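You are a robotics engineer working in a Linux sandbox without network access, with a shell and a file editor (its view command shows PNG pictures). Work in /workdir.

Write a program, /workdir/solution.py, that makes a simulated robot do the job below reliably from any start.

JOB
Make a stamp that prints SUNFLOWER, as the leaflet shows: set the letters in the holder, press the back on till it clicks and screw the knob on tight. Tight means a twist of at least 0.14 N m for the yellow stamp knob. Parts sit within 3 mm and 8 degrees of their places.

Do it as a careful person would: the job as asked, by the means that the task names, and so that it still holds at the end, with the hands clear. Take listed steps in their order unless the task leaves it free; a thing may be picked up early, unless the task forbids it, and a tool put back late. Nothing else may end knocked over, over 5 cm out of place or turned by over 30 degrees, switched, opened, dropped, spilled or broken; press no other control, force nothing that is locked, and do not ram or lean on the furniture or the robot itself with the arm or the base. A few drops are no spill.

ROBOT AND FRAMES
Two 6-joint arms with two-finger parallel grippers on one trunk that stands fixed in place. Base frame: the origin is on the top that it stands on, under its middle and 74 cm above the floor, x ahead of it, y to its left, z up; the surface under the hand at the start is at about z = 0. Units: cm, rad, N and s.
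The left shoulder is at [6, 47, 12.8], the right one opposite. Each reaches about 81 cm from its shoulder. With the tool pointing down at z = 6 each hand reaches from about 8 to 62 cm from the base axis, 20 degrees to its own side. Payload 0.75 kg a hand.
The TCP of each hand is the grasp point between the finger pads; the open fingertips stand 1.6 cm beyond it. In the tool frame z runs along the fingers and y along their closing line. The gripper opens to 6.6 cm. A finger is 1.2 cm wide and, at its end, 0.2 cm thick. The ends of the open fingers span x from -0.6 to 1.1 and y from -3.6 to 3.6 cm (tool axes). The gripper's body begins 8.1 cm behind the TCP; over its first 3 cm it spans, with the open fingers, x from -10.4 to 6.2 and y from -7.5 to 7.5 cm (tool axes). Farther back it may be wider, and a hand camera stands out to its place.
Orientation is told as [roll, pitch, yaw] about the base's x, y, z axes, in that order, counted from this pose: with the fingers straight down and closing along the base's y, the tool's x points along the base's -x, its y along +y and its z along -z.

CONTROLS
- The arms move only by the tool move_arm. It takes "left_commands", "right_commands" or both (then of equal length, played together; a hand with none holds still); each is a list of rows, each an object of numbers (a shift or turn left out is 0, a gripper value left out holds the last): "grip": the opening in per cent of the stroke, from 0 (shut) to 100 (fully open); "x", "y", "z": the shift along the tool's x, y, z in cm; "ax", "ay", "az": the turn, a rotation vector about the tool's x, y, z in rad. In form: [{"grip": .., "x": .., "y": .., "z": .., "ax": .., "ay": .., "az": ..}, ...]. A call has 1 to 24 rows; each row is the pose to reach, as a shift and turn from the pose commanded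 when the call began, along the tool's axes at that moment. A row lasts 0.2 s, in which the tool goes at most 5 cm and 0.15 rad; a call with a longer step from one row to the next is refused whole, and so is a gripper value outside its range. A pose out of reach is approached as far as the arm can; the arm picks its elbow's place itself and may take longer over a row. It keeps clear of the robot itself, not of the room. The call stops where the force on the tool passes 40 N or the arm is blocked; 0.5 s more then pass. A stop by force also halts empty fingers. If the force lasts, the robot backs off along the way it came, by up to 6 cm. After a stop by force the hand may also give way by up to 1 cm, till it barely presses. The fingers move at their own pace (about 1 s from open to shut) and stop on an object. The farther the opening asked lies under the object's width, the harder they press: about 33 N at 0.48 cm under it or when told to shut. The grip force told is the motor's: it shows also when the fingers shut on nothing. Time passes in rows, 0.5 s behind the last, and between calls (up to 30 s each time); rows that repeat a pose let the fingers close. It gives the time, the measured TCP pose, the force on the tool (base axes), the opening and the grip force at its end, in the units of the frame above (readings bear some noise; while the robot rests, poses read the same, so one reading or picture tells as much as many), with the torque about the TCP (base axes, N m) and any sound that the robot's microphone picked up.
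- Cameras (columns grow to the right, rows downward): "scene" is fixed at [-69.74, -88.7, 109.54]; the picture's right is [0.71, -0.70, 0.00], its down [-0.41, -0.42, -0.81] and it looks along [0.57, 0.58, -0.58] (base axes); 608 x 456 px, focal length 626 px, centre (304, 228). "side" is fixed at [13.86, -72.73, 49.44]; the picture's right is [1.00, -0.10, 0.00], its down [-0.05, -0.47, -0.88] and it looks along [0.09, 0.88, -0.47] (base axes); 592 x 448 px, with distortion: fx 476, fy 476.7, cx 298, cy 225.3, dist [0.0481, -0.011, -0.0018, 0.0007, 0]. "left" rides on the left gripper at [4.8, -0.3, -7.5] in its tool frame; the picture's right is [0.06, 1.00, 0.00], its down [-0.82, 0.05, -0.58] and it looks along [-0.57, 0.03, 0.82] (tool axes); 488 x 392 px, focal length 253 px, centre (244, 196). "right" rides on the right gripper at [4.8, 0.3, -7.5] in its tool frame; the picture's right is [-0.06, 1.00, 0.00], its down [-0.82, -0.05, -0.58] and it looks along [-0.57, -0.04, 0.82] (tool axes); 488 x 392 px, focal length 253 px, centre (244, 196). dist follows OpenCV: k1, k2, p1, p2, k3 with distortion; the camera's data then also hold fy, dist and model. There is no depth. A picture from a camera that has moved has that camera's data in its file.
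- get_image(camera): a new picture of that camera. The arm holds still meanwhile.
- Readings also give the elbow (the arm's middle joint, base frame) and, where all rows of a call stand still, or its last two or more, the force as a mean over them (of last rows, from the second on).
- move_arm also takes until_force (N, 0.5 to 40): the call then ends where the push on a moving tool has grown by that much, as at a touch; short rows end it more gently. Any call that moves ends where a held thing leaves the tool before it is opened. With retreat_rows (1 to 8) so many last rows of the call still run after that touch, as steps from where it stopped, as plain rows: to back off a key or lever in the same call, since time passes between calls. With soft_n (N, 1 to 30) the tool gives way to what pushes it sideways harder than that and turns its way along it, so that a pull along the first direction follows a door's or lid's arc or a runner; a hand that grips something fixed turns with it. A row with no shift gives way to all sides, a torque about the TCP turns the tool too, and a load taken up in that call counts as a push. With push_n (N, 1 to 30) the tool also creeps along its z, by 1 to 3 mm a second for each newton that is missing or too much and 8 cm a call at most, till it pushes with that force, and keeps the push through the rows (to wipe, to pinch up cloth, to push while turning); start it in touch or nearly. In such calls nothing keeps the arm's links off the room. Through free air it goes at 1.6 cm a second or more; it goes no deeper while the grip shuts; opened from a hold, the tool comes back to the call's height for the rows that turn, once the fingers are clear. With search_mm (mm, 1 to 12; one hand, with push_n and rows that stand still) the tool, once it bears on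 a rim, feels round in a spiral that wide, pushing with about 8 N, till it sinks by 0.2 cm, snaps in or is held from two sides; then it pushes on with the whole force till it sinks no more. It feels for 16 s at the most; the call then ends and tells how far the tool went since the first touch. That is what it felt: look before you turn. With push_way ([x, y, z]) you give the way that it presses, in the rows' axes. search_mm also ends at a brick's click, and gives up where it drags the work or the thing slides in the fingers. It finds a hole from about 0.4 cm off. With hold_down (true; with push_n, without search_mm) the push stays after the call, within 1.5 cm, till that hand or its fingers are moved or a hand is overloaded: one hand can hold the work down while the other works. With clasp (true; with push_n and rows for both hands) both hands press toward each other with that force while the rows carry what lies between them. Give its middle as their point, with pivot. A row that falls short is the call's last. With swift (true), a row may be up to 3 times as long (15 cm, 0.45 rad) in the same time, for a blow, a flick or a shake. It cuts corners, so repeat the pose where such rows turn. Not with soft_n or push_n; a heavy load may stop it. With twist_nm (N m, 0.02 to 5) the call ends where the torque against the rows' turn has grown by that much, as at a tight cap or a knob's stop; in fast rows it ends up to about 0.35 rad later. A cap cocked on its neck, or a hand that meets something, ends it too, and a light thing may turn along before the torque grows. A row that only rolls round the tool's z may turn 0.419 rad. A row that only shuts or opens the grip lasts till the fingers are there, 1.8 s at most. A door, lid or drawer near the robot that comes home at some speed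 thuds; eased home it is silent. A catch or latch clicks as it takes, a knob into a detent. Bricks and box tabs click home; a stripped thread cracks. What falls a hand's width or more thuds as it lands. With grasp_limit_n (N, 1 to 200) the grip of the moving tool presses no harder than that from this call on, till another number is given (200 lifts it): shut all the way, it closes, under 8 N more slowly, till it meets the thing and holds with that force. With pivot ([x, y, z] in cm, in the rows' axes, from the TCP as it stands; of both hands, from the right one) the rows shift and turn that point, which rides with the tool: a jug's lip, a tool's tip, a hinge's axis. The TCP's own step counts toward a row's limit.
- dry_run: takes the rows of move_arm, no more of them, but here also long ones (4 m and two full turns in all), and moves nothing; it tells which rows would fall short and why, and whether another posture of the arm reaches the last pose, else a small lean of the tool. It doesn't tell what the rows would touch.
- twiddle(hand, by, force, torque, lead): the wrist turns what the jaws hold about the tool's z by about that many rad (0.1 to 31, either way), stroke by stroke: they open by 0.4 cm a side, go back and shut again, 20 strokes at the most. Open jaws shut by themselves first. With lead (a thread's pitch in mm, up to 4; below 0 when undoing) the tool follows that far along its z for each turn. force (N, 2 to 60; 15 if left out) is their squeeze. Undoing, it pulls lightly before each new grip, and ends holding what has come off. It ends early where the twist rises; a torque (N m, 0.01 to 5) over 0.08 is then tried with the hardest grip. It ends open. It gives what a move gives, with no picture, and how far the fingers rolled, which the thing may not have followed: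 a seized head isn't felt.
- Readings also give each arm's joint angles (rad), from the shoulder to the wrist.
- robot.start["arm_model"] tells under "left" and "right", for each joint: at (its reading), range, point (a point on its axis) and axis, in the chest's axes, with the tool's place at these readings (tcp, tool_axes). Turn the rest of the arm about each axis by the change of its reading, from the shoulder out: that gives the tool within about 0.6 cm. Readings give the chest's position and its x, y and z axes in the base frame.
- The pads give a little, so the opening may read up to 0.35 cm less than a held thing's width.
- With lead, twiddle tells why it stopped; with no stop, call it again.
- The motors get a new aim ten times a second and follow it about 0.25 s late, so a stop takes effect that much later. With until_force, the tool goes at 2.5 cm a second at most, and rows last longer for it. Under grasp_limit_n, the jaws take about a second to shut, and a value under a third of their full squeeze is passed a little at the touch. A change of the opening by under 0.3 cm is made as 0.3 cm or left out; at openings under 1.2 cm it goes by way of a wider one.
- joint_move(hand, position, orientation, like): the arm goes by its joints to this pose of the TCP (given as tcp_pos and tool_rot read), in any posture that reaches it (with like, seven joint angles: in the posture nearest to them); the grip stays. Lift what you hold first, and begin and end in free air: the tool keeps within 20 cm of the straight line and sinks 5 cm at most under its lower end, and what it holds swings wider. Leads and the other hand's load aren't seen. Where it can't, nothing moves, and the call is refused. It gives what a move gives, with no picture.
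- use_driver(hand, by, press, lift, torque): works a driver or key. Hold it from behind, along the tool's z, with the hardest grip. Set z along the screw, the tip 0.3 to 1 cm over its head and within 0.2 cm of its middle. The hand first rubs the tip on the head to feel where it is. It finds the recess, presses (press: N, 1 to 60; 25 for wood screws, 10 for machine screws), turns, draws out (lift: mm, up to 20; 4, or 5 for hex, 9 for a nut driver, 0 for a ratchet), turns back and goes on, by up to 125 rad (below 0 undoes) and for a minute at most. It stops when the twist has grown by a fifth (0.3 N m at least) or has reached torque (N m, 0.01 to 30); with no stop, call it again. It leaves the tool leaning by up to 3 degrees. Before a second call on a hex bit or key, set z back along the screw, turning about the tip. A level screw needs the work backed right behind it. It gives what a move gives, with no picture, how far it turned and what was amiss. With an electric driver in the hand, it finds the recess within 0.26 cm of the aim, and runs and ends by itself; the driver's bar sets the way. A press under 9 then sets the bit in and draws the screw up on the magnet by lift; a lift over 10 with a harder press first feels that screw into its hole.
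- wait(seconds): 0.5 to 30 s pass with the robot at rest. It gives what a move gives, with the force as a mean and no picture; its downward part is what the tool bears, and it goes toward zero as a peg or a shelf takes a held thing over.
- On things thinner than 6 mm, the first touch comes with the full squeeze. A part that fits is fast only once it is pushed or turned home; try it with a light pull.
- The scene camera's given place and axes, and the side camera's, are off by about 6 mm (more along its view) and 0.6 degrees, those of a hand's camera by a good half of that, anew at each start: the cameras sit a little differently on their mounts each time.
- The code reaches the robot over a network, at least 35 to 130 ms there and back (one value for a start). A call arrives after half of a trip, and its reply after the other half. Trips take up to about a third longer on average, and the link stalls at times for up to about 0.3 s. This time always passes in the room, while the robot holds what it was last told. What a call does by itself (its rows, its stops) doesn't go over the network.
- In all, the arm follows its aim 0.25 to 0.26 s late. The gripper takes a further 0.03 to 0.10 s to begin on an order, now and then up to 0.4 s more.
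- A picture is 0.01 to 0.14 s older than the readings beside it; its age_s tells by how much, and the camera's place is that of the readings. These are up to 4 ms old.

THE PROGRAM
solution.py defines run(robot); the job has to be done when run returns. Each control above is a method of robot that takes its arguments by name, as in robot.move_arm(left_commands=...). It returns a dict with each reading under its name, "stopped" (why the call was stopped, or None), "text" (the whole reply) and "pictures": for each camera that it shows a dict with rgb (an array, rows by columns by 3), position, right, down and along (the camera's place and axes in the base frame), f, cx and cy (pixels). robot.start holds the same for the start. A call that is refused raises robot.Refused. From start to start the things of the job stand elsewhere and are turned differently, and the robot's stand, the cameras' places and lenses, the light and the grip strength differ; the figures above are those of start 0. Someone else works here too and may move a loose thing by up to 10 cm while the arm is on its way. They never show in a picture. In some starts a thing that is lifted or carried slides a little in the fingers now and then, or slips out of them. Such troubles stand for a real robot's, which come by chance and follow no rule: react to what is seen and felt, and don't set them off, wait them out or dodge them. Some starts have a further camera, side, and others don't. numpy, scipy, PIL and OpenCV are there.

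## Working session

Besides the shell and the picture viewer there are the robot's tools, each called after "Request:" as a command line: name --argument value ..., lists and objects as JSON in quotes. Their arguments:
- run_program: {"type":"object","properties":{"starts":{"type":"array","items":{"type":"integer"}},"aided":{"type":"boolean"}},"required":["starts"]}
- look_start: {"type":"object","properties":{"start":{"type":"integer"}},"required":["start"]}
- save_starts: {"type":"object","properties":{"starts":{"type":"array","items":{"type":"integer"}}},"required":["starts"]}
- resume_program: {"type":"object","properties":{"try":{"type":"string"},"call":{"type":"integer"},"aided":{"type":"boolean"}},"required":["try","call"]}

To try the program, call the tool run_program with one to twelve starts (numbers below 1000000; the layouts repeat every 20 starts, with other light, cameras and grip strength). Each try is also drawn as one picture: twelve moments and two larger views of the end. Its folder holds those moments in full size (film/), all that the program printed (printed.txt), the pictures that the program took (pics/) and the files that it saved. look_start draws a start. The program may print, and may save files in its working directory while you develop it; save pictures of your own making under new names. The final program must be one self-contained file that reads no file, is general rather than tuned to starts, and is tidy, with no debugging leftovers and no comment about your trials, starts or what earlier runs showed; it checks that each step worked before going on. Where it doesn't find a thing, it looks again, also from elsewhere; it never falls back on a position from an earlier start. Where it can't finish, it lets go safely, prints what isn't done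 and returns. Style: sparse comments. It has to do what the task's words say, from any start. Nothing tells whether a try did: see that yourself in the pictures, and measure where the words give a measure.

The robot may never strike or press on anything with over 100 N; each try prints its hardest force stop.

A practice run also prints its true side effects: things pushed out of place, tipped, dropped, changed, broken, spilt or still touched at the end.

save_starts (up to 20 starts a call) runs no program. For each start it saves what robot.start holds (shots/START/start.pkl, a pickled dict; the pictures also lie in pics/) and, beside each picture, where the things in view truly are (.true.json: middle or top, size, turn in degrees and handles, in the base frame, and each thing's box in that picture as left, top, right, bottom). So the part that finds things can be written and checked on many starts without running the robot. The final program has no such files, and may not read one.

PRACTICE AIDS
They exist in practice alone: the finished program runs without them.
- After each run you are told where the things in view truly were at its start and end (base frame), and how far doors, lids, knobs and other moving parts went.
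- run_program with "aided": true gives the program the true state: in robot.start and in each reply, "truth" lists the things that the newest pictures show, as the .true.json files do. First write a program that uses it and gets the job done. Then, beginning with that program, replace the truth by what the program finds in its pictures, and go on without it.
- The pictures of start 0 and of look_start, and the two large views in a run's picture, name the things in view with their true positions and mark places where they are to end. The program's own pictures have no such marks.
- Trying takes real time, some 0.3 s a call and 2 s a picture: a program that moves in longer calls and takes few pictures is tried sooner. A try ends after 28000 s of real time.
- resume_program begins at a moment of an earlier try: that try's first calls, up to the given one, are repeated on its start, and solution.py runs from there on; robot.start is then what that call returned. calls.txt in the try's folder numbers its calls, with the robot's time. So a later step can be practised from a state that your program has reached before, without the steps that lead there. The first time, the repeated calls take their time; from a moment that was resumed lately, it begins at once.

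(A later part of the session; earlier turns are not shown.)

View /workdir/tmp/a.png

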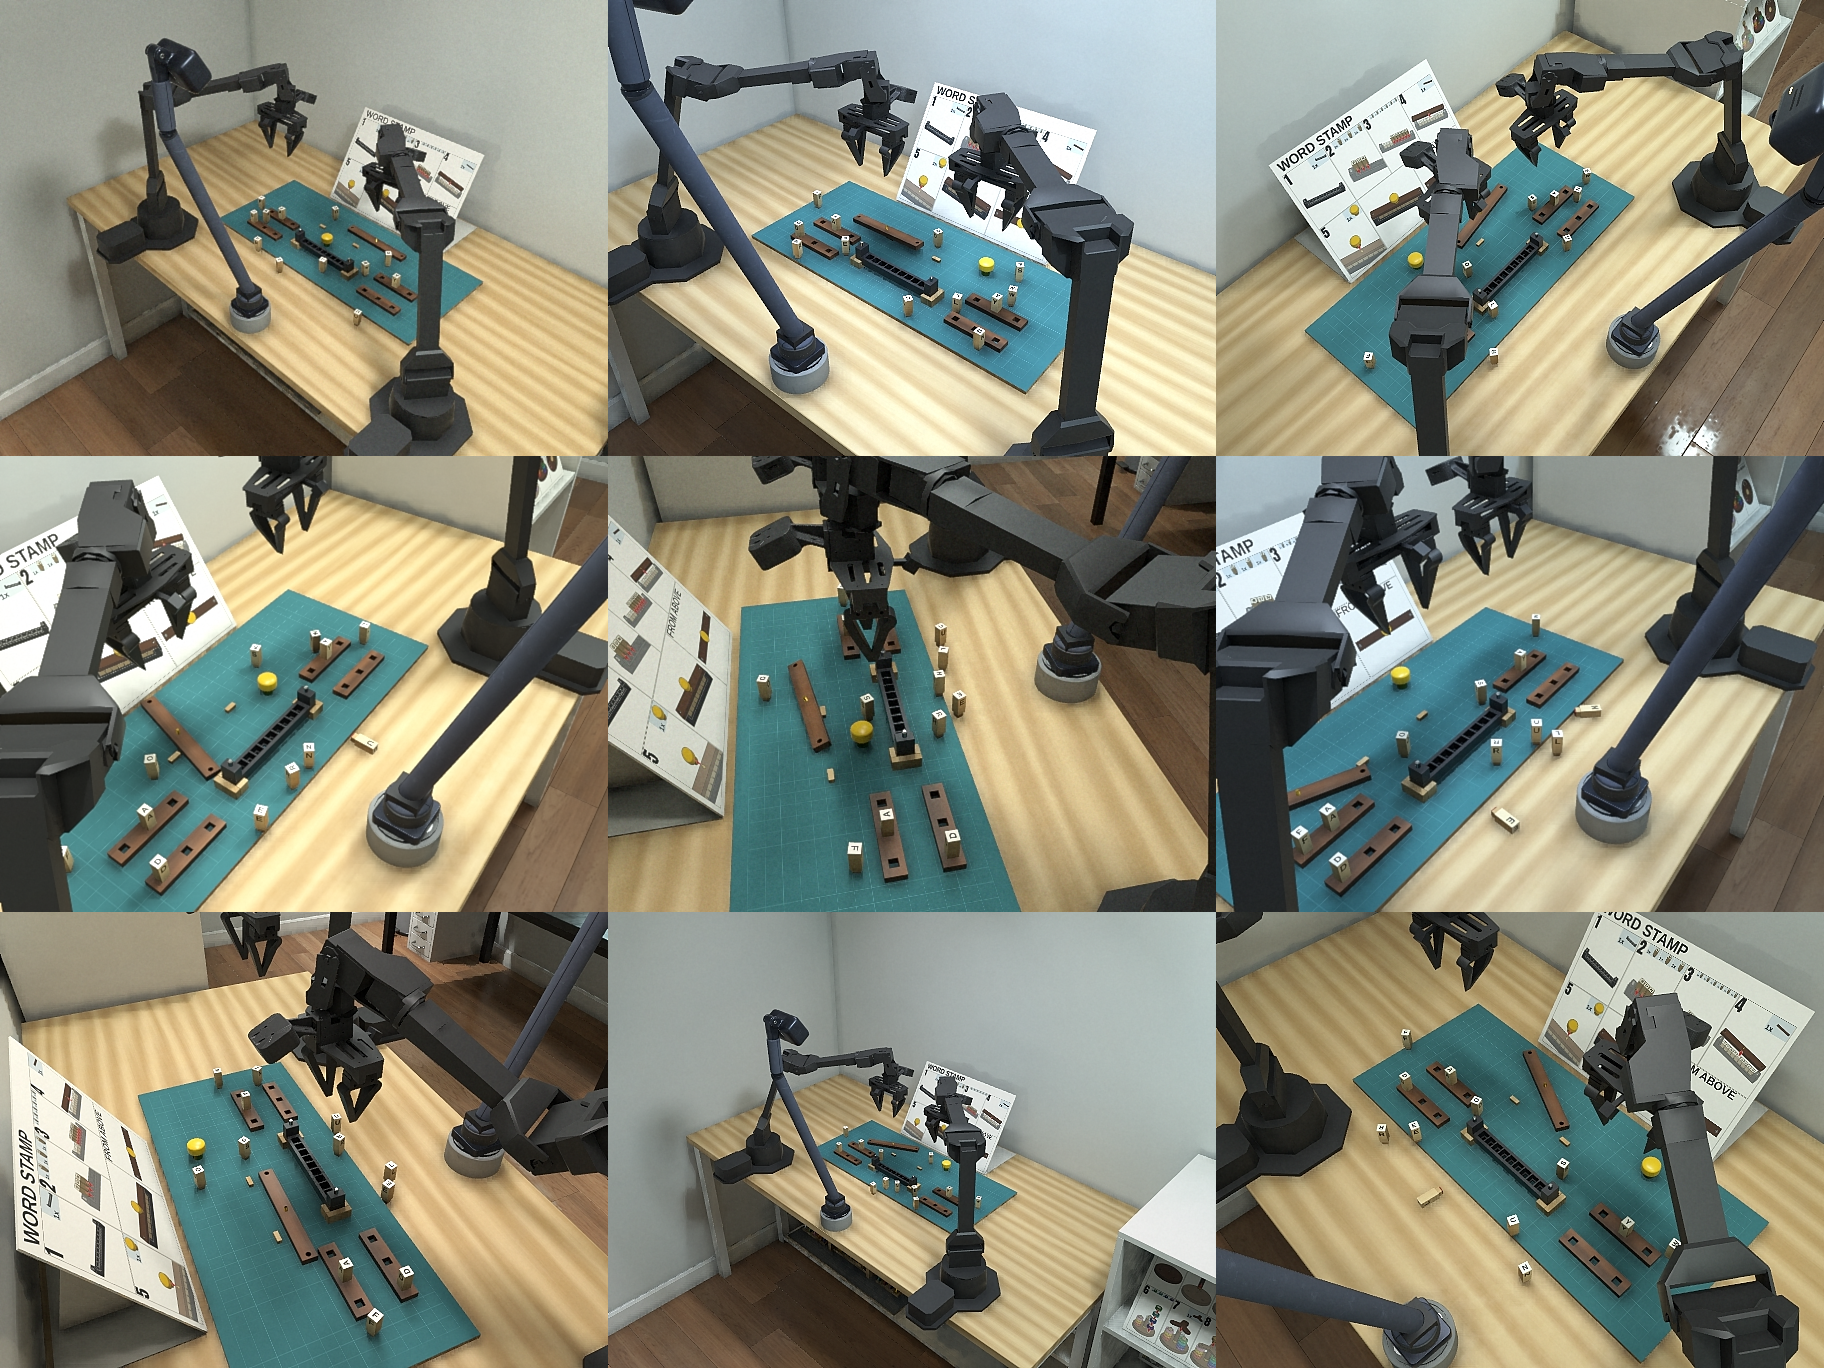

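```bash
cd /workdir; cat > tmp/base.py <<'E'
import numpy as np, pickle, time, os
from scipy.spatial.transform import Rotation as Rot
R0=np.diag([-1.,1,-1])
def rpy2R(r): return Rot.from_euler('xyz',r).as_matrix()@R0
def R2rpy(R): return Rot.from_matrix(R@R0.T).as_euler('xyz')
LOG=[]
class H:
    def __init__(s,robot,h):
        s.r=robot; s.h=h; s.last=robot.start
        s.cp,s.cR=s.pose()
    def pose(s):
        return np.array(s.last[s.h+'_tcp_pos']),rpy2R(s.last[s.h+'_tool_rot'])
    def go(s,p,R,grip=None,step=3.0,hold=0,**kw):
        p=np.array(p,float)
        while True:
            d=s.cR.T@(p-s.cp); w=Rot.from_matrix(s.cR.T@R).as_rotvec()
            n=int(max(1,np.ceil(np.linalg.norm(d)/step),np.ceil(np.linalg.norm(w)/0.14)))
            m=min(n,24-hold); rows=[]
            for i in range(1,m+1):
                a=i/n
                row=dict(zip(['x','y','z','ax','ay','az'],map(float,np.r_[d*a,w*a])))
                if grip is not None: row['grip']=grip
                rows.append(row)
            rows+= [rows[-1]]*hold
            t=time.time()
            s.last=s.r.move_arm(**{s.h+'_commands':rows},**kw)
            s.cp=s.cp+s.cR@d*a; s.cR=s.cR@Rot.from_rotvec(w*a).as_matrix()
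            P,Q=s.pose()
            LOG.append(dict(h=s.h,cp=s.cp.copy(),cR=s.cR.copy(),rep={k:v for k,v in s.last.items() if k!='pictures'}))
            print(s.h,'cmd',s.cp.round(2),'err',(P-s.cp).round(2),np.degrees(Rot.from_matrix(Q@s.cR.T).as_rotvec()).round(2),'F',s.last[s.h+'_ft_force'],s.last['stopped'],list(s.last.get('pictures') or []),'t',s.last['time'],round(time.time()-t,2))
            if m==n or s.last['stopped']: return s.last
    def pic(s,cam=None):
        t=time.time()
        r=s.r.get_image(camera=cam or s.h)
        LOG.append(dict(h=s.h,pic=r['pictures'],rep={k:v for k,v in r.items() if k!='pictures'}))
        print('pic',cam or s.h,round(time.time()-t,2))
        return r
def ypr(yaw,pitch=0,roll=0): return rpy2R(np.radians([roll,pitch,yaw]))
def dump(): pickle.dump(LOG,open('log.pkl','wb'))
E
cat tmp/base.py - > solution.py <<'E'
def run(robot):
    print(os.getcwd(), os.listdir('.'), [m for m in dir(robot) if m[0]!='_'])
    L=H(robot,'left'); R=H(robot,'right')
    r=L.go([28,32,22],ypr(0)); print(r['text']); print(r.keys())
    R.go([36,-6,20],ypr(0,-35)); r=R.pic(); print(r['text'])
    R.go([42,-10,19],ypr(0,-45)); R.pic()
    R.go([42,-2,19],ypr(0,-45)); R.pic()
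    R.go([27,-3,12],ypr(0,0)); R.pic(); R.pic('side')
    R.go([27,-6,9],ypr(0,0)); R.pic()
    R.go([29,-6,10],ypr(90,0)); R.pic(); R.pic('side')
    R.go([29,-1,8],ypr(90,0)); R.pic()
    R.go([29,-1,14],ypr(90,0))
    R.go([25,-30,20],ypr(0,0))
    L.go([42,8,19],ypr(0,-45)); L.pic()
    L.go([42,16,19],ypr(0,-45)); L.pic()
    L.go([34,8,12],ypr(0,0)); L.pic()
    L.go([28,11,9],ypr(0,0)); L.pic()
    L.go([17.5,8.4,12],ypr(0,0));
    L.go([15.5,8.4,6.5],ypr(0,0)); L.pic()
    L.go([15.5,8.4,16.5],ypr(0,0),grip=0); L.pic()
    dump()
E
```

```text
(no output)
```

Request:
run_program --starts '[0]' --aided true

```text
start 0: the program ran to its end; ended at 29 s after 32 calls; force stops 0; side effects: none; picture: runs/002_start0/film.png
truly, at the start (base frame, cm): letter o peg middle [45.2, 13.8, 3.1], turned 159.0 degrees; letter f peg middle [33.3, 33.3, 3.1], turned -78.0 degrees; letter s peg middle [39.5, -11.0, 3.1], turned -136.0 degrees; letter w peg middle [31.9, -9.4, 3.1], turned 165.0 degrees; letter e peg middle [17.5, 8.4, 2.2], turned -113.0 degrees; letter r peg middle [29.5, 27.0, 3.1], turned 16.0 degrees; letter n peg middle [19.6, 19.5, 2.2], turned -80.0 degrees; letter l peg middle [25.0, -0.5, 3.1], turned -165.0 degrees; letter u peg middle [17.3, -19.6, 2.2], turned 101.0 degrees; stamp back middle [44.5, -2.8, 2.0], turned -91.0 degrees; yellow stamp knob middle [34.3, 6.8, 2.7], turned -151.0 degrees; letter y peg middle [33.5, -18.5, 3.3], turned -90.0 degrees; letter a peg middle [33.5, 24.5, 3.3], turned -90.0 degrees; letter holder middle [29.0, 3.0, 4.1], turned -90.0 degrees; letter d peg middle [26.5, 29.0, 3.3], turned -90.0 degrees; stamp board middle [36.5, 3.0, 1.4], turned -90.0 degrees
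truly, at the end (base frame, cm): letter o peg middle [45.2, 13.8, 3.1], turned 159.0 degrees; letter f peg middle [33.3, 33.3, 3.1], turned -78.0 degrees; letter s peg middle [39.5, -11.0, 3.1], turned -136.0 degrees; letter w peg middle [31.9, -9.4, 3.1], turned 165.0 degrees; letter e peg middle [17.5, 8.4, 2.2], turned -113.0 degrees; letter n peg middle [19.6, 19.5, 2.2], turned -80.0 degrees; letter l peg middle [25.0, -0.5, 3.1], turned -165.0 degrees; letter u peg middle [17.3, -19.6, 2.2], turned 101.0 degrees; stamp back middle [44.5, -2.8, 2.0], turned -91.0 degrees; yellow stamp knob middle [34.3, 6.8, 2.7], turned -151.0 degrees; letter holder middle [29.0, 3.0, 4.1], turned -90.0 degrees; letter y peg middle [33.5, -18.5, 3.3], turned -90.0 degrees; letter d peg middle [26.5, 29.0, 3.3], turned -90.0 degrees; stamp board middle [36.5, 3.0, 1.4], turned -90.0 degrees
t the tool's z of: [3.665, -2.443]
chest position: [-0.0, 0.01, 12.81]
chest axes: [[1.0, 0.0, 0.0], [0.0, 1.0, 0.0], [0.0, 0.0, 1.0]]
dict_keys(['stopped', 'text', 'time', 'left_tcp_pos', 'left_tool_rot', 'left_ft_force', 'left_ft_torque', 'left_width', 'left_finger_force', 'left_joint angles', 'left_elbow', 'right_tcp_pos', 'right_tool_rot', 'right_ft_force', 'right_ft_torque', 'right_width', 'right_finger_force', 'right_joint angles', 'right_elbow', "left joints allow a turn about the tool's z of", 'chest position', 'chest axes', 'truth', 'pictures'])
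right cmd [36. -6. 20.] err [-0.07 -0.15  0.7 ] [ 0.66  0.16 -0.46] F [-0.7, -0.1, 1.1] None [] t 3.2 1.28
pic right 0.87
taken
right cmd [ 42. -10.  19.] err [-0.27  0.35 -1.23] [-0.99  0.99 -0.16] F [2.6, 4.7, 1.1] None [] t 4.4 1.16
pic right 0.62
right cmd [42. -2. 19.] err [-0.03 -0.35  0.38] [ 0.36 -0.09 -0.32] F [-1.7, -4.0, -0.9] None [] t 5.7 1.09
pic right 0.85
right cmd [27. -3. 12.] err [ 0.27  0.08 -1.23] [-1.32 -0.34 -0.  ] F [2.5, 5.2, -1.2] None [] t 7.6 1.23
pic right 0.71
pic side 0.74
right cmd [27. -6.  9.] err [ 0.01 -0.01 -1.05] [-1.49  0.11  0.  ] F [2.6, 4.5, -1.0] None [] t 8.8 0.78
pic right 0.5
right cmd [29. -6. 10.] err [-0.1  -0.09 -0.14] [-0.17 -0.11 -0.22] F [-1.9, -2.5, -1.4] None [] t 11.9 2.6
pic right 1.12
pic side 0.71
right cmd [29. -1.  8.] err [ 0.18 -0.32  0.34] [ 0.23 -0.29 -0.1 ] F [-1.6, -4.7, -1.1] None [] t 13.4 0.89
pic right 0.57
right cmd [29. -1. 14.] err [ 0.15 -0.2  -1.08] [-1.09  0.29 -0.11] F [-1.3, -2.7, -1.8] None [] t 14.7 0.88
right cmd [ 25. -30.  20.] err [ 0.13  0.28 -0.15] [ 0.29 -0.17  0.52] F [2.9, 2.3, 1.1] None [] t 17.7 1.9
left cmd [42.  8. 19.] err [-0.12  0.45  0.04] [0.29 0.48 0.17] F [-2.0, 3.7, -1.5] None [] t 20.2 2.4
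pic left 0.65
left cmd [42. 16. 19.] err [ 0.02 -0.43 -1.1 ] [0.86 0.99 0.16] F [3.2, -3.9, 1.6] None [] t 21.5 1.12
pic left 0.61
left cmd [34.  8. 12.] err [-0.12  0.09  0.17] [-0.12 -0.8  -0.17] F [-3.0, 3.8, -0.3] None [] t 23.4 1.24
pic left 0.87
left cmd [28. 11.  9.] err [ 0.15  0.01 -0.91] [ 1.32  0.51 -0.12] F [2.2, -4.5, -0.2] None [] t 24.7 0.85
pic left 0.54
left cmd [17.5  8.4 12. ] err [ 0.19 -0.13 -1.12] [ 1.2   0.11 -0.12] F [1.6, -2.7, -0.6] None [] t 26.2 1.01
left cmd [15.5  8.4  6.5] err [ 0.24 -0.17  0.56] [-0.57 -0.52 -0.12] F [0.7, -0.9, 0.7] None [] t 27.3 0.82
pic left 0.68
left cmd [15.5  8.4 16.5] err [ 0.05  0.12 -1.43] [ 1.72 -0.   -0.11] F [0.3, 0.7, -1.2] None [] t 28.8 0.89
pic left 0.84
```

```bash
cd /workdir; ls runs/002_start0 runs/002_start0/*/; head -c 2500 runs/002_start0/printed.txt; head -5 runs/002_start0/calls.txt | cut -c1-300; ls
```

```text
runs/002_start0:
calls.txt
film
film.png
log.pkl
pics
printed.txt
solution.py

runs/002_start0/film/:
00_0s.png
01_6s.png
02_6s.png
03_12s.png
04_12s.png
05_18s.png
06_18s.png
07_23s.png
08_23s.png
09_29s.png
10_29s.png
11_29s.png

runs/002_start0/pics/:
000_left.json
000_left.png
000_right.json
000_right.png
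000_scene.json
000_scene.png
000_side.json
000_side.png
003_right.json
003_right.png
005_right.json
005_right.png
008_right.json
008_right.png
010_right.json
010_right.png
011_side.json
011_side.png
013_right.json
013_right.png
016_right.json
016_right.png
017_side.json
017_side.png
019_right.json
019_right.png
024_left.json
024_left.png
026_left.json
026_left.png
029_left.json
029_left.png
031_left.json
031_left.png
034_left.json
034_left.png
037_left.json
037_left.png
/workdir/runs/002_start0 ['.link', 'solution.py', 'printed.txt', 'pics'] ['Refused', 'start']
left cmd [28. 32. 22.] err [ 0.21 -0.23 -0.27] [ 0.29  0.63 -0.12] F [3.1, -2.6, 1.2] None [] t 1.6 1.19
time: 1.6
left_tcp_pos: [28.21, 31.77, 21.73]
left_tool_rot: [0.005, 0.011, -0.002]
left_ft_force: [3.1, -2.6, 1.2]
left_ft_torque: [0.07, 0.04, 0.03]
left_width: 6.6
left_finger_force: 0.1
left_joint angles: [0.6, -0.288, 0.0, 1.909, 0.002, 1.531, 0.597]
left_elbow: [3.71, 48.59, 43.31]
right_tcp_pos: [32.84, -13.14, 23.65]
right_tool_rot: [-0.012, 0.009, 0.0]
right_ft_force: [-1.7, -1.3, -1.5]
right_ft_torque: [0.08, -0.05, 0.01]
right_width: 6.6
right_finger_force: 0.1
right_joint angles: [0.901, 0.269, 0.0, 1.185, 0.0, 1.702, 0.899]
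right_elbow: [14.52, -36.3, 40.11]
left joints allow a turn about the tool's z of: [3.665, -2.443]
chest position: [-0.0, 0.01, 12.81]
chest axes: [[1.0, 0.0, 0.0], [0.0, 1.0, 0.0], [0.0, 0.0, 1.0]]
dict_keys(['stopped', 'text', 'time', 'left_tcp_pos', 'left_tool_rot', 'left_ft_force', 'left_ft_torque', 'left_width', 'left_finger_force', 'left_joint angles', 'left_elbow', 'right_tcp_pos', 'right_tool_rot', 'right_ft_force', 'right_ft_torque', 'right_width', 'right_finger_force', 'right_joint angles', 'right_elbow', "left joints allow a turn about the tool's z of", 'chest position', 'chest axes', 'truth', 'pictures'])
right cmd [36. -6. 20.] err [-0.07 -0.15  0.7 ] [ 0.66  0.16 -0.46] F [-0.7, -0.1, 1.1] None [] t 3.2 1.28
pic right 0.87
taken
right cmd [ 42. -10.  19.] err [-0.27  0.35 -1.23] [-0.99  0.99 -0.16] F [2.6, 4.7, 1.1] None [] t 4.4 1.16
pic right 0.62
right cmd [42. -2. 19.] err [-0.03 -0.35  0.38] [ 0.36 -0.09 -0.32] F [-1.7, -4.0, -0.9] None [] t 5.7 1.09
pic right 0.85
right cmd [27. -3. 12.] err [ 0.27  0.08 -1.23] [-1.32 -0.34 -0.  ] F [2.5, 5.2, -1.2] None [] t 7.6 1.23
pic right 0.71
pic side 0.74
right cmd [27. -6.  9.] err [ 0.01 -0.01 -1.05] [-1.49  0.11  0.  ] F [2.6, 4.5, -1.0] None [] t 8.8 0.78
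pic right 0.5
right cmd [29. -6. 10.] err [-0.1  -0.09 -0.14] [-0.17 -0.11 -0.22] F [-1.9, -2.5, -1.4] None [] t 11.9 2.6
pic right 1.12
pic side 0.71
right cmd [29. -1.  8.] err [ 0.18 -0.32  0.34] [ 0.23 -0.29 -0.1 ] F [-1.6, -4.7, -1.1] None [] t 13.4 0.89
pic right 0.57
right cmd [29. -1. 14.] err [ 0.15 -0.2  -1.08] [-1.09  0.29 -0.11] F [-1.3, -2.7, -1.8] None [] t 14.7 0.88
right cmd [ 25. -30.  20.] err [ 0.13  0.28 -0.15] [ 0.29 -0.17  0.52] F [2.9, 2.3, 1.1] None [] t 17.7 1.9
left cmd [42.  8. 19.] err1 1.6 s move_arm
2 3.2 s move_arm
3 3.2 s get_image
4 4.4 s move_arm
5 4.5 s get_image
pics
runs
shots
solution.py
start0
tmp
```

```bash
cd /workdir; cat > tmp/mont.py <<'E'
import sys,cv2,numpy as np
# mont.py out scale cols [rot] files...
o=sys.argv[1]; s=float(sys.argv[2]); c=int(sys.argv[3]); fs=sys.argv[4:]
rot=fs[0]=='rot'
if rot: fs=fs[1:]
ims=[]
for f in fs:
    im=cv2.imread(f)
    if rot: im=im[::-1,::-1].copy()
    if ims: im=cv2.resize(im,ims[0].shape[1::-1],interpolation=cv2.INTER_CUBIC)
    else: im=cv2.resize(im,None,fx=s,fy=s,interpolation=cv2.INTER_CUBIC if s>=1 else cv2.INTER_AREA)
    cv2.putText(im,f.split('/')[-1][:-4],(3,14),0,0.5,(0,0,255),1); ims.append(im)
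while len(ims)%c: ims.append(ims[0]*0)
cv2.imwrite(o,np.vstack([np.hstack(ims[i:i+c]) for i in range(0,len(ims),c)]))
E
P=runs/002_start0/pics; python3 tmp/mont.py tmp/a.png 2 2 rot $P/005_right.png $P/008_right.png $P/024_left.png $P/026_left.png;  python3 tmp/mont.py tmp/b.png 2 2 $P/010_right.png $P/013_right.png $P/016_right.png $P/019_right.png; python3 tmp/mont.py tmp/c.png 2 2 $P/029_left.png $P/031_left.png $P/034_left.png $P/037_left.png
```

```text
(no output)
```

View /workdir/tmp/a.png

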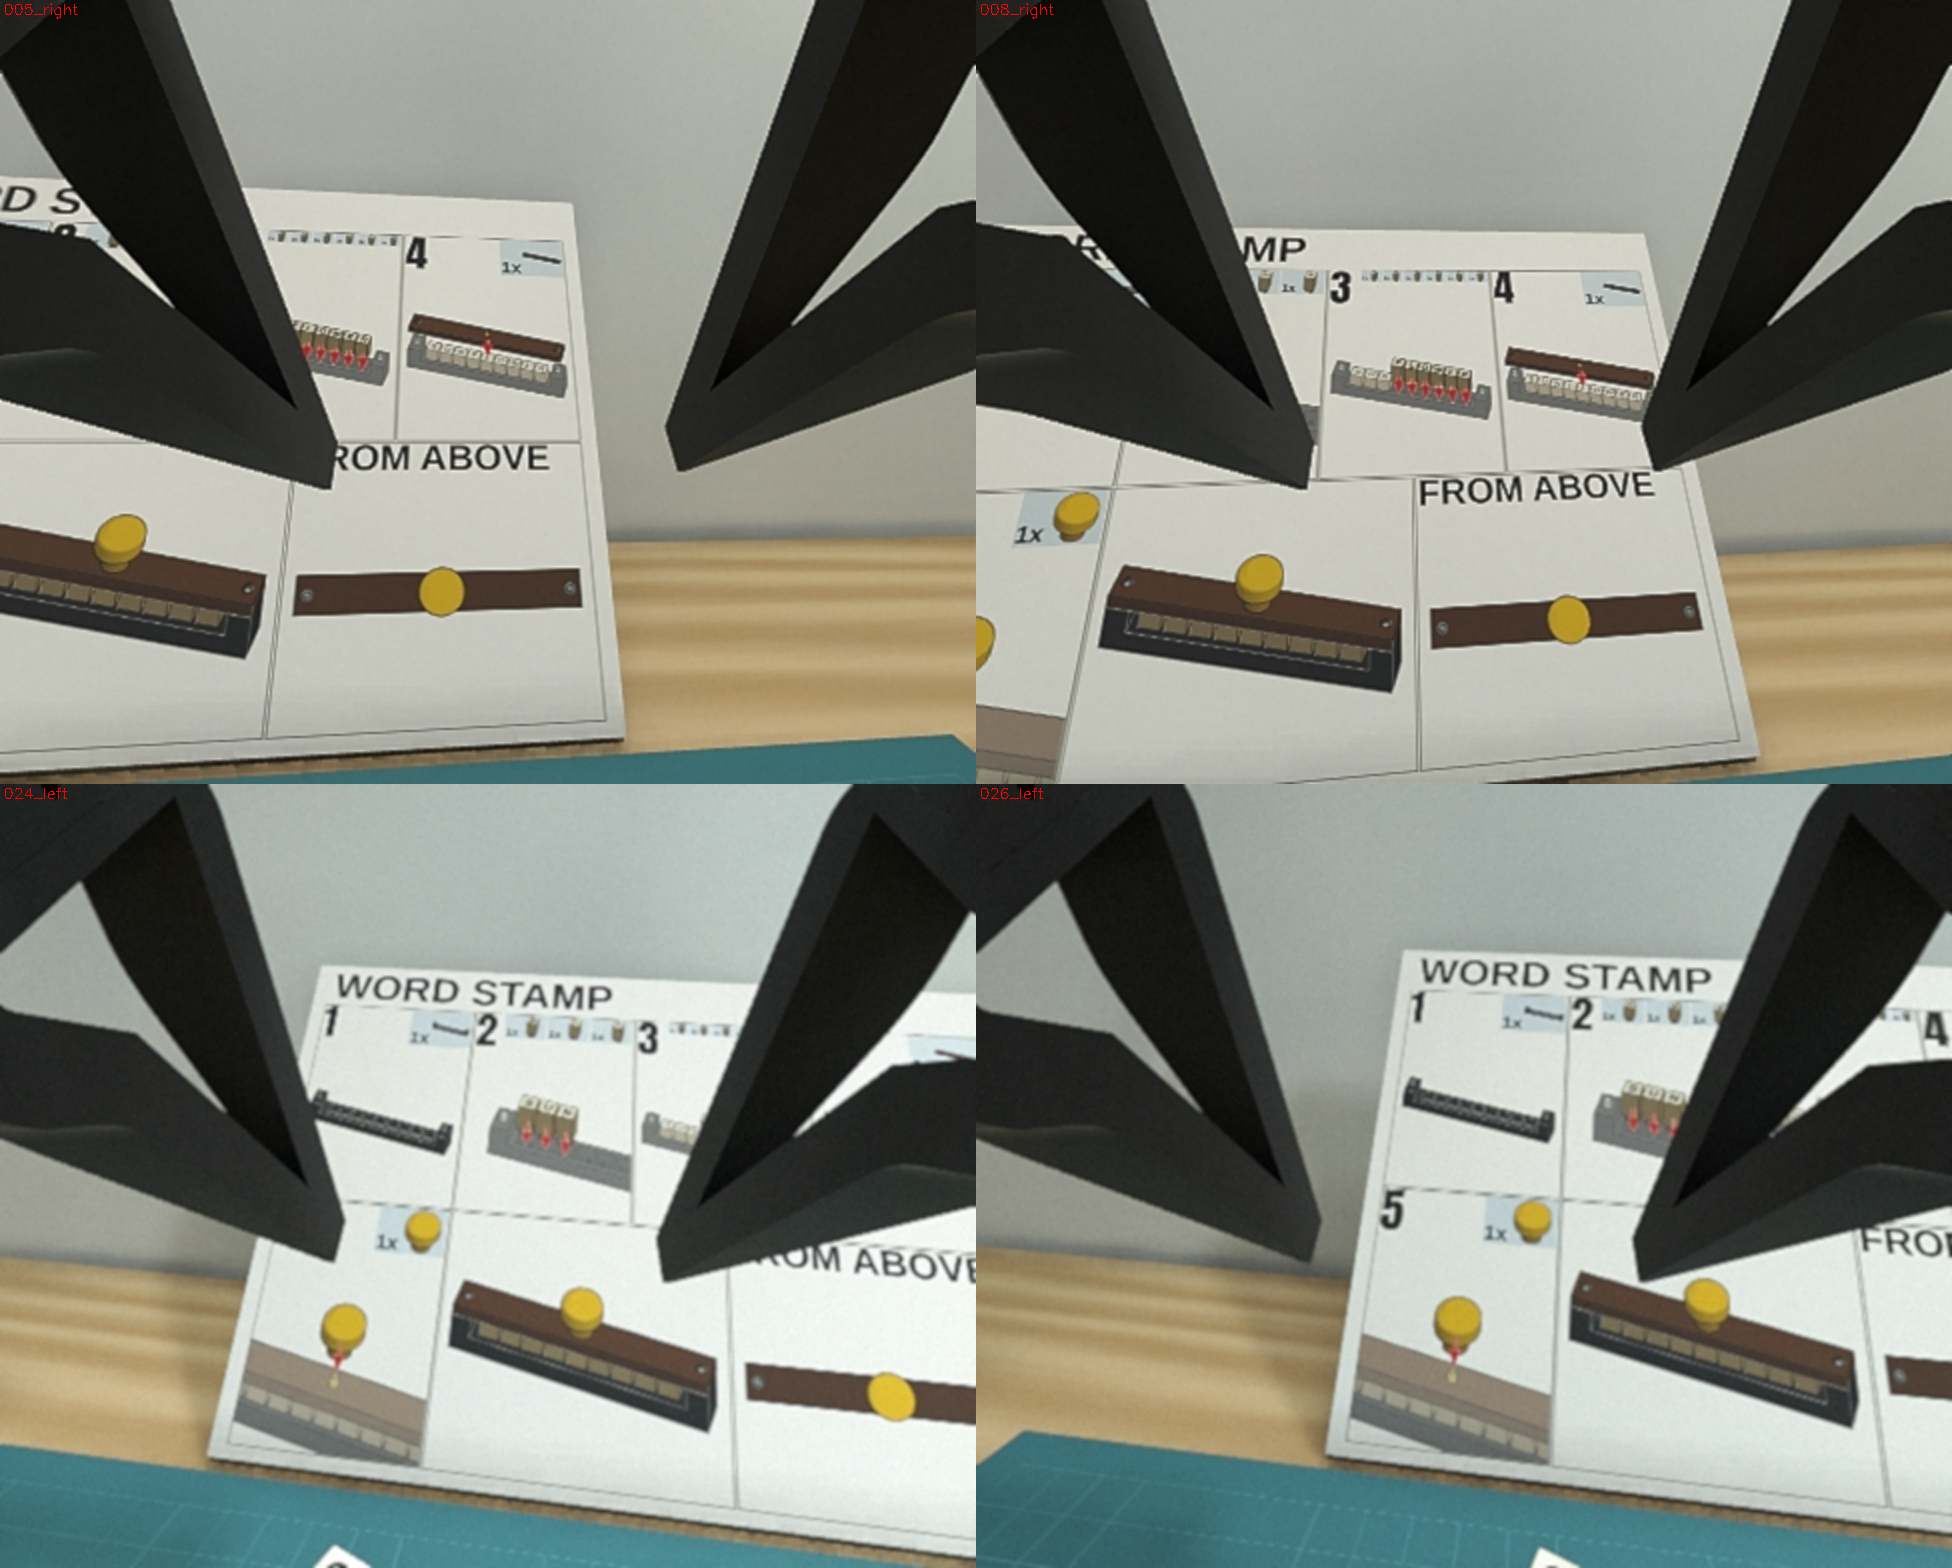

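View /workdir/tmp/b.png

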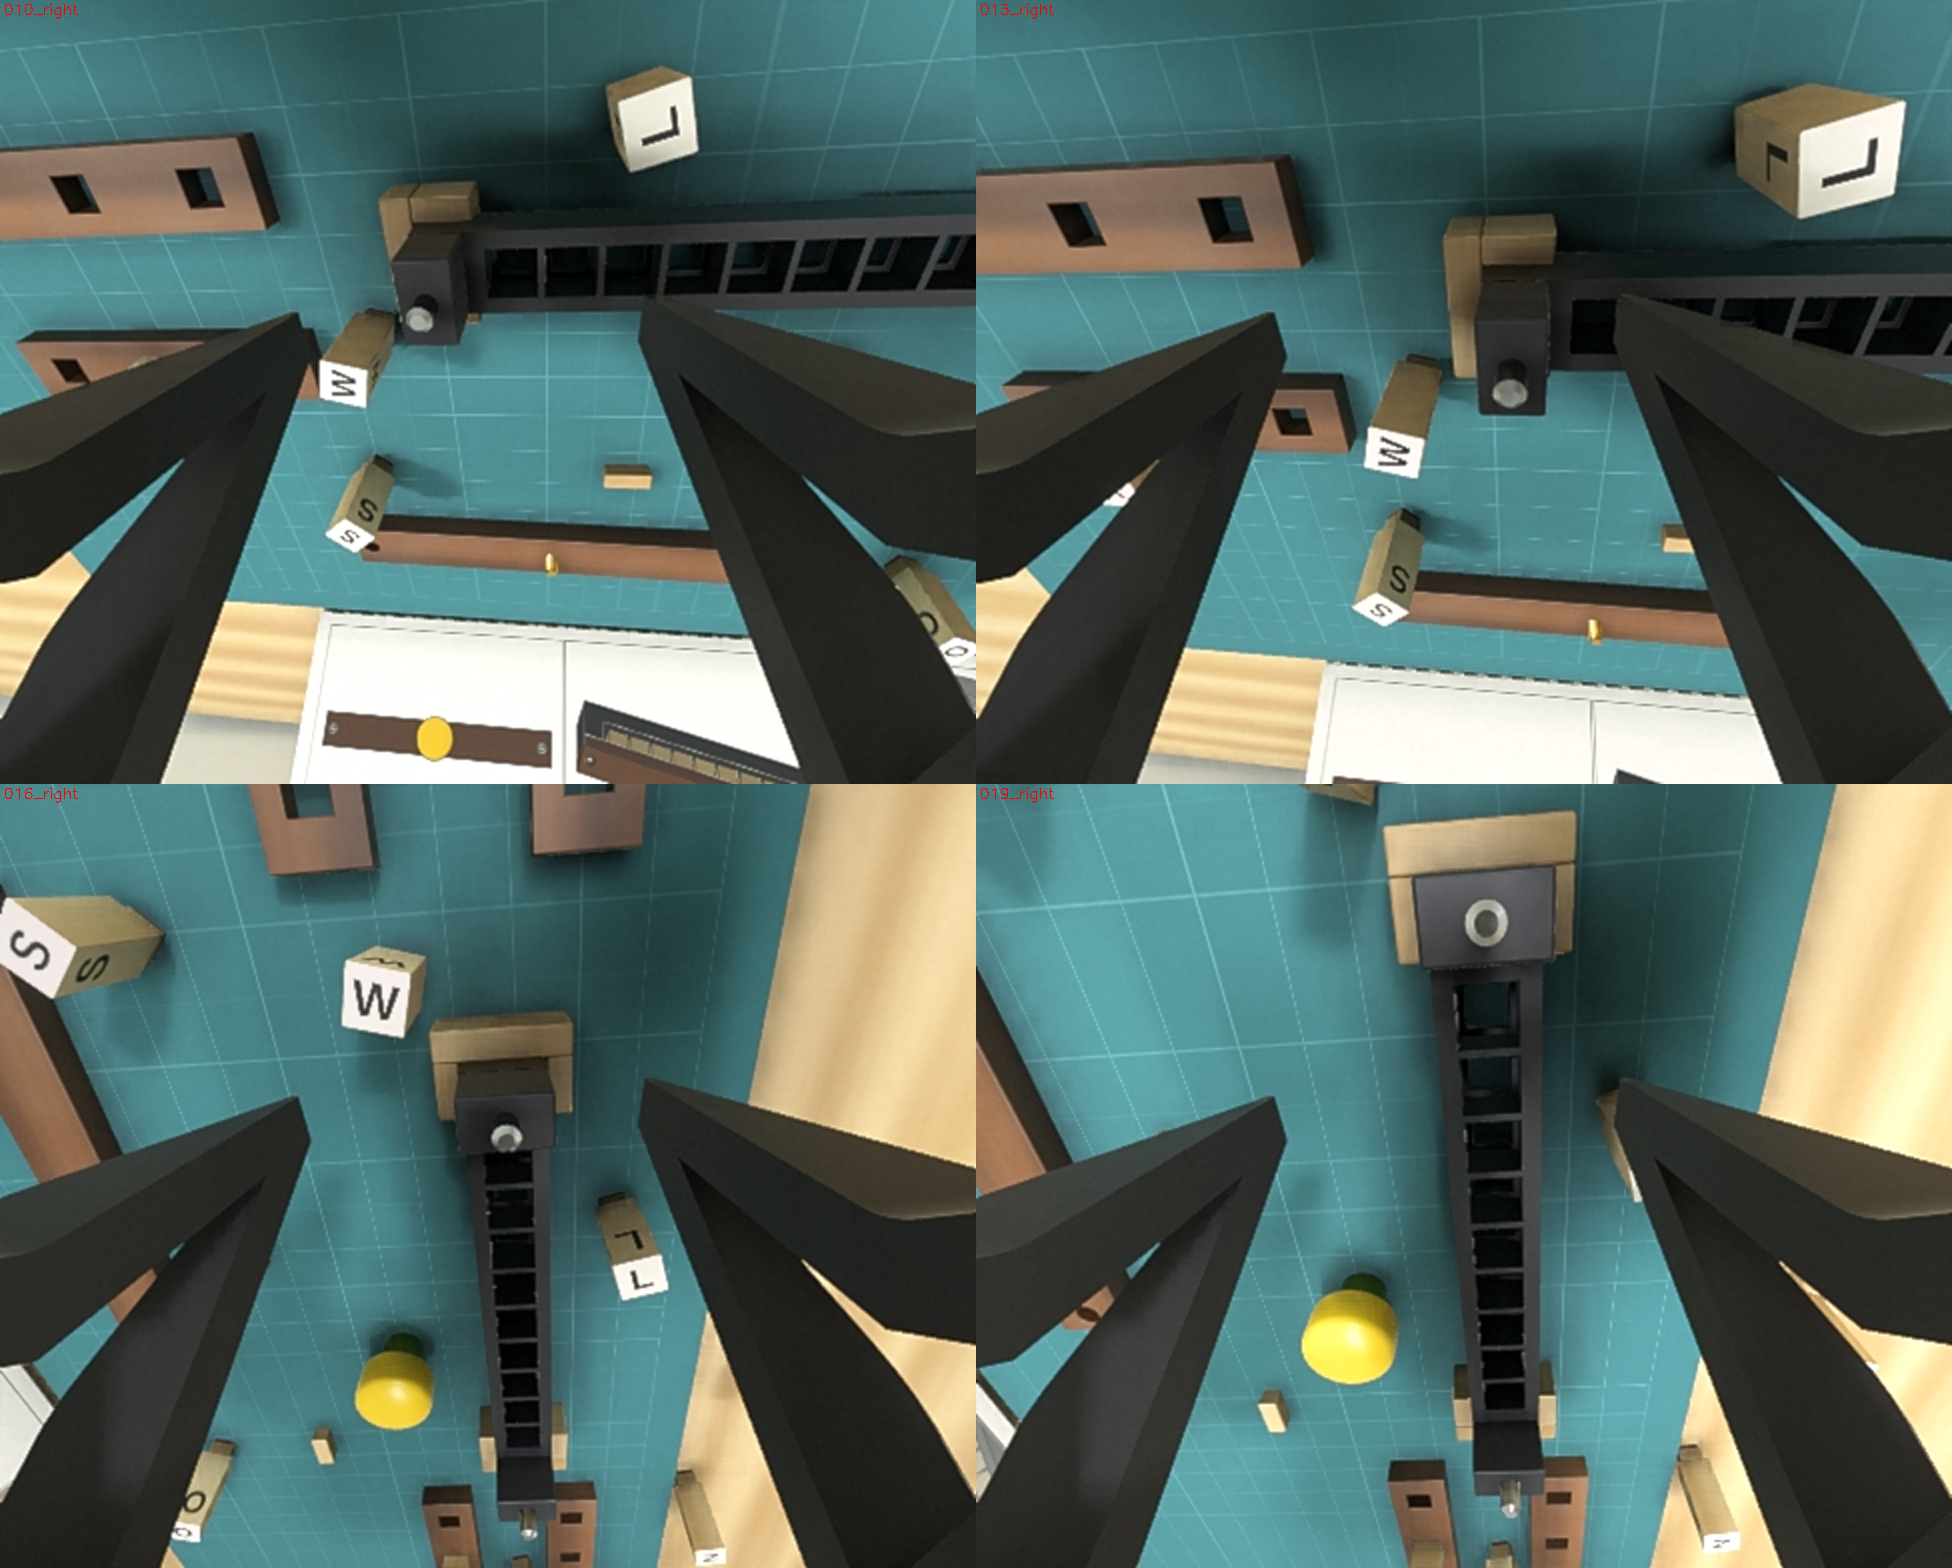

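View /workdir/tmp/c.png

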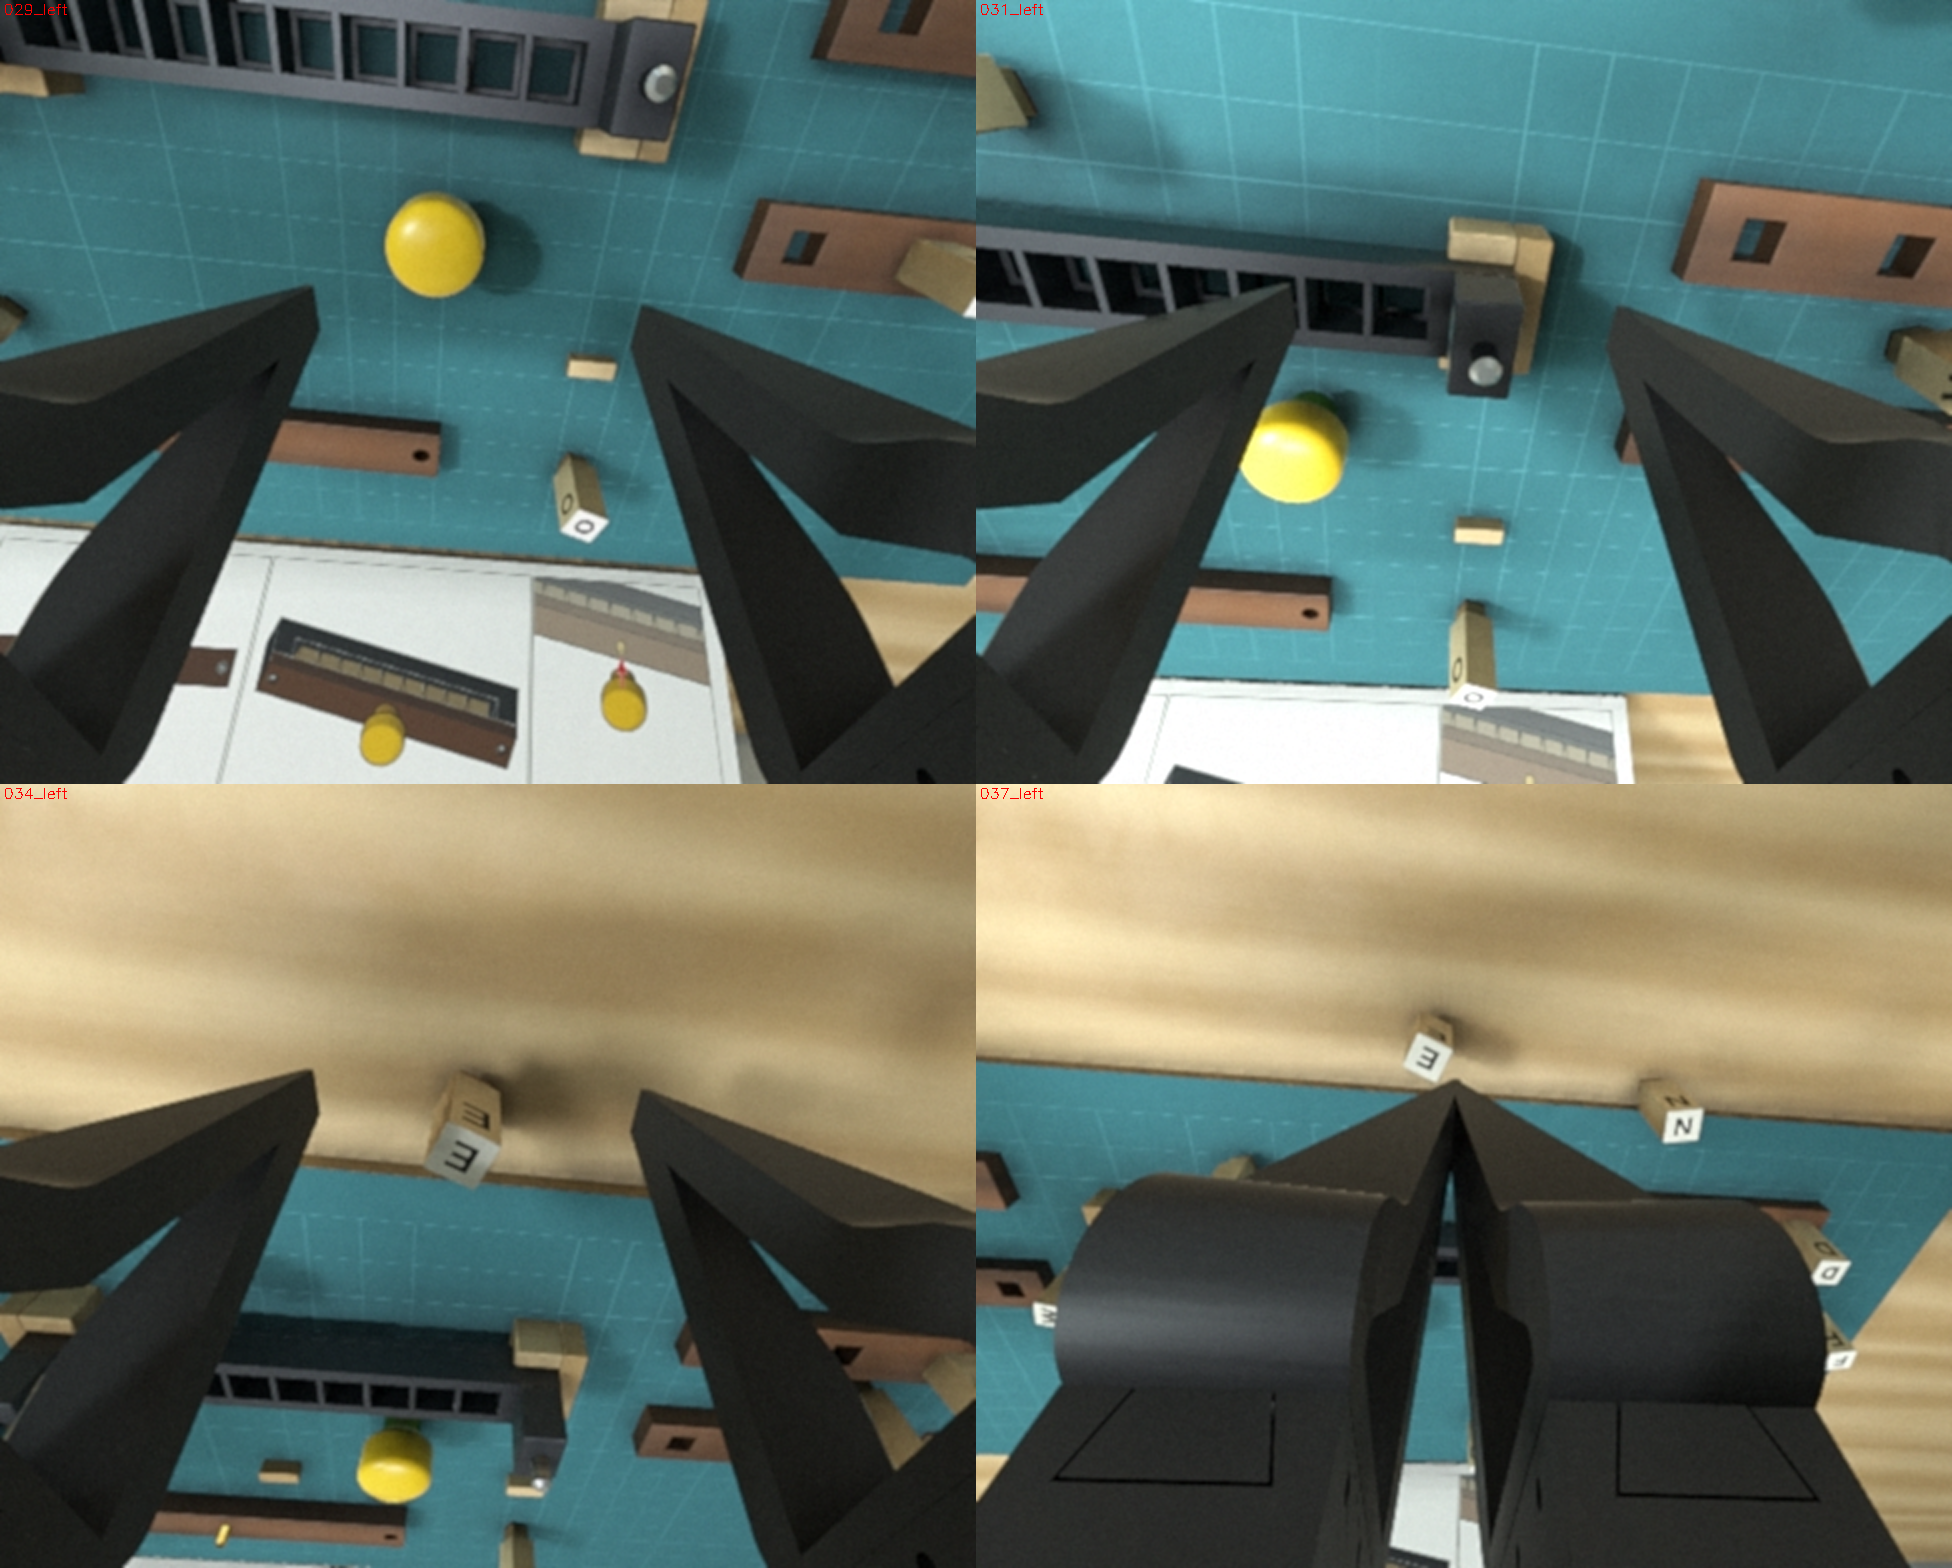

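```bash
cd /workdir; cat > tmp/k1.py <<'E'
import pickle,numpy as np
from scipy.spatial.transform import Rotation as Rot
np.set_printoptions(precision=4,suppress=True,linewidth=160)
R0=np.diag([-1.,1,-1])
def rpy2R(r): return Rot.from_euler('xyz',r).as_matrix()@R0
for s in (0,5,17):
  d=pickle.load(open(f'shots/{s}/start.pkl','rb'))
  for h in ('left','right'):
    m=d['arm_model'][h]
    # go to zero config
    P=np.array(m['point']); A=np.array(m['axis']); tcp=np.array(m['tcp']); T=np.array(m['tool_axes']).T
    for j in range(7):
        if j==2: continue
        R=Rot.from_rotvec(-A[j]*m['at'][j]).as_matrix()
        P[j+1:]=(P[j+1:]-P[j])@R.T+P[j]; A[j+1:]=A[j+1:]@R.T; tcp=R@(tcp-P[j])+P[j]; T=R@T
    print(s,h,'\n',np.c_[P,A][[0,1,3,4,5,6]],tcp,T.ravel()) if s==0 else print(tcp,T.ravel())
L=pickle.load(open('runs/002_start0/log.pkl','rb'))
for e in L:
    if 'pic' in e:
        for c,p in e['pic'].items():
            if c in('left','right'):
                R=rpy2R(e['rep'][c+'_tool_rot']); t=np.array(e['rep'][c+'_tcp_pos'])
                print(c,R.T@(p['position']-t),(R.T@np.c_[p['right'],p['down'],p['along']]).T.ravel(),p['f'],p['cx'],p['cy'])
print(L[5]['rep']['truth'] if 'truth' in L[5]['rep'] else None)
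for s in range(20):
  d=pickle.load(open(f'shots/{s}/start.pkl','rb'))
  print(s,[(c,p['rgb'].shape[1],p['f'],p['cx'],p['cy'],'dist' in p) for c,p in d['pictures'].items()], [ (rpy2R(d[c+'_tool_rot']).T@(d['pictures'][c]['position']-d[c+'_tcp_pos'])).round(2) for c in ('left','right')])
E
python3 tmp/k1.py | cut -c1-330
```

```text
0 left 
 [[ 6.     47.     -4.8     0.      0.     -1.    ]
 [ 6.     47.      0.     -0.      1.      0.    ]
 [11.9545 47.0005 30.0069 -0.      1.      0.    ]
 [11.9591 46.9981 50.0058  0.0001 -0.     -1.    ]
 [11.9565 46.9968 60.0063  0.0001  1.      0.0001]
 [11.958  46.9968 70.4769  0.0001  0.0001 -1.    ]] [11.9451 46.9953 79.9774] [ 1.      0.001  -0.0009 -0.0009  1.     -0.0001  0.0009  0.0001  1.    ]
0 right 
 [[  6.     -47.      -4.8      0.       0.       1.    ]
 [  6.     -47.       0.      -0.       1.       0.    ]
 [ 11.9531 -47.0005  30.0059  -0.       1.       0.    ]
 [ 11.9625 -47.0036  50.0056   0.0001   0.0001   1.    ]
 [ 11.9577 -47.0021  60.0105   0.       1.      -0.    ]
 [ 11.9654 -46.9992  70.4913   0.0002   0.       1.    ]] [ 11.9599 -46.9907  79.9918] [ 1.     -0.0007 -0.0006  0.0008  1.      0.      0.0006 -0.      1.    ]
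[11.9422 46.9994 79.9747] [ 1.      0.0011 -0.0008 -0.0011  1.     -0.0001  0.0008  0.0001  1.    ]
[ 11.9526 -46.9956  79.9757] [ 1.     -0.001  -0.0008  0.0009  1.      0.0001  0.0008 -0.0001  1.    ]
[11.96   47.0058 79.985 ] [ 1.      0.0007 -0.0006 -0.0007  1.      0.0001  0.0006 -0.0001  1.    ]
[ 11.9469 -46.9979  79.9711] [ 1.     -0.0008 -0.0009  0.0008  1.      0.0001  0.0009 -0.0002  1.    ]Traceback (most recent call last):
  File "/workdir/tmp/k1.py", line 22, in <module>
    R=rpy2R(e['rep'][c+'_tool_rot']); t=np.array(e['rep'][c+'_tcp_pos'])
            ~~~~~~~~^^^^^^^^^^^^^^^
KeyError: 'right_tool_rot'
```

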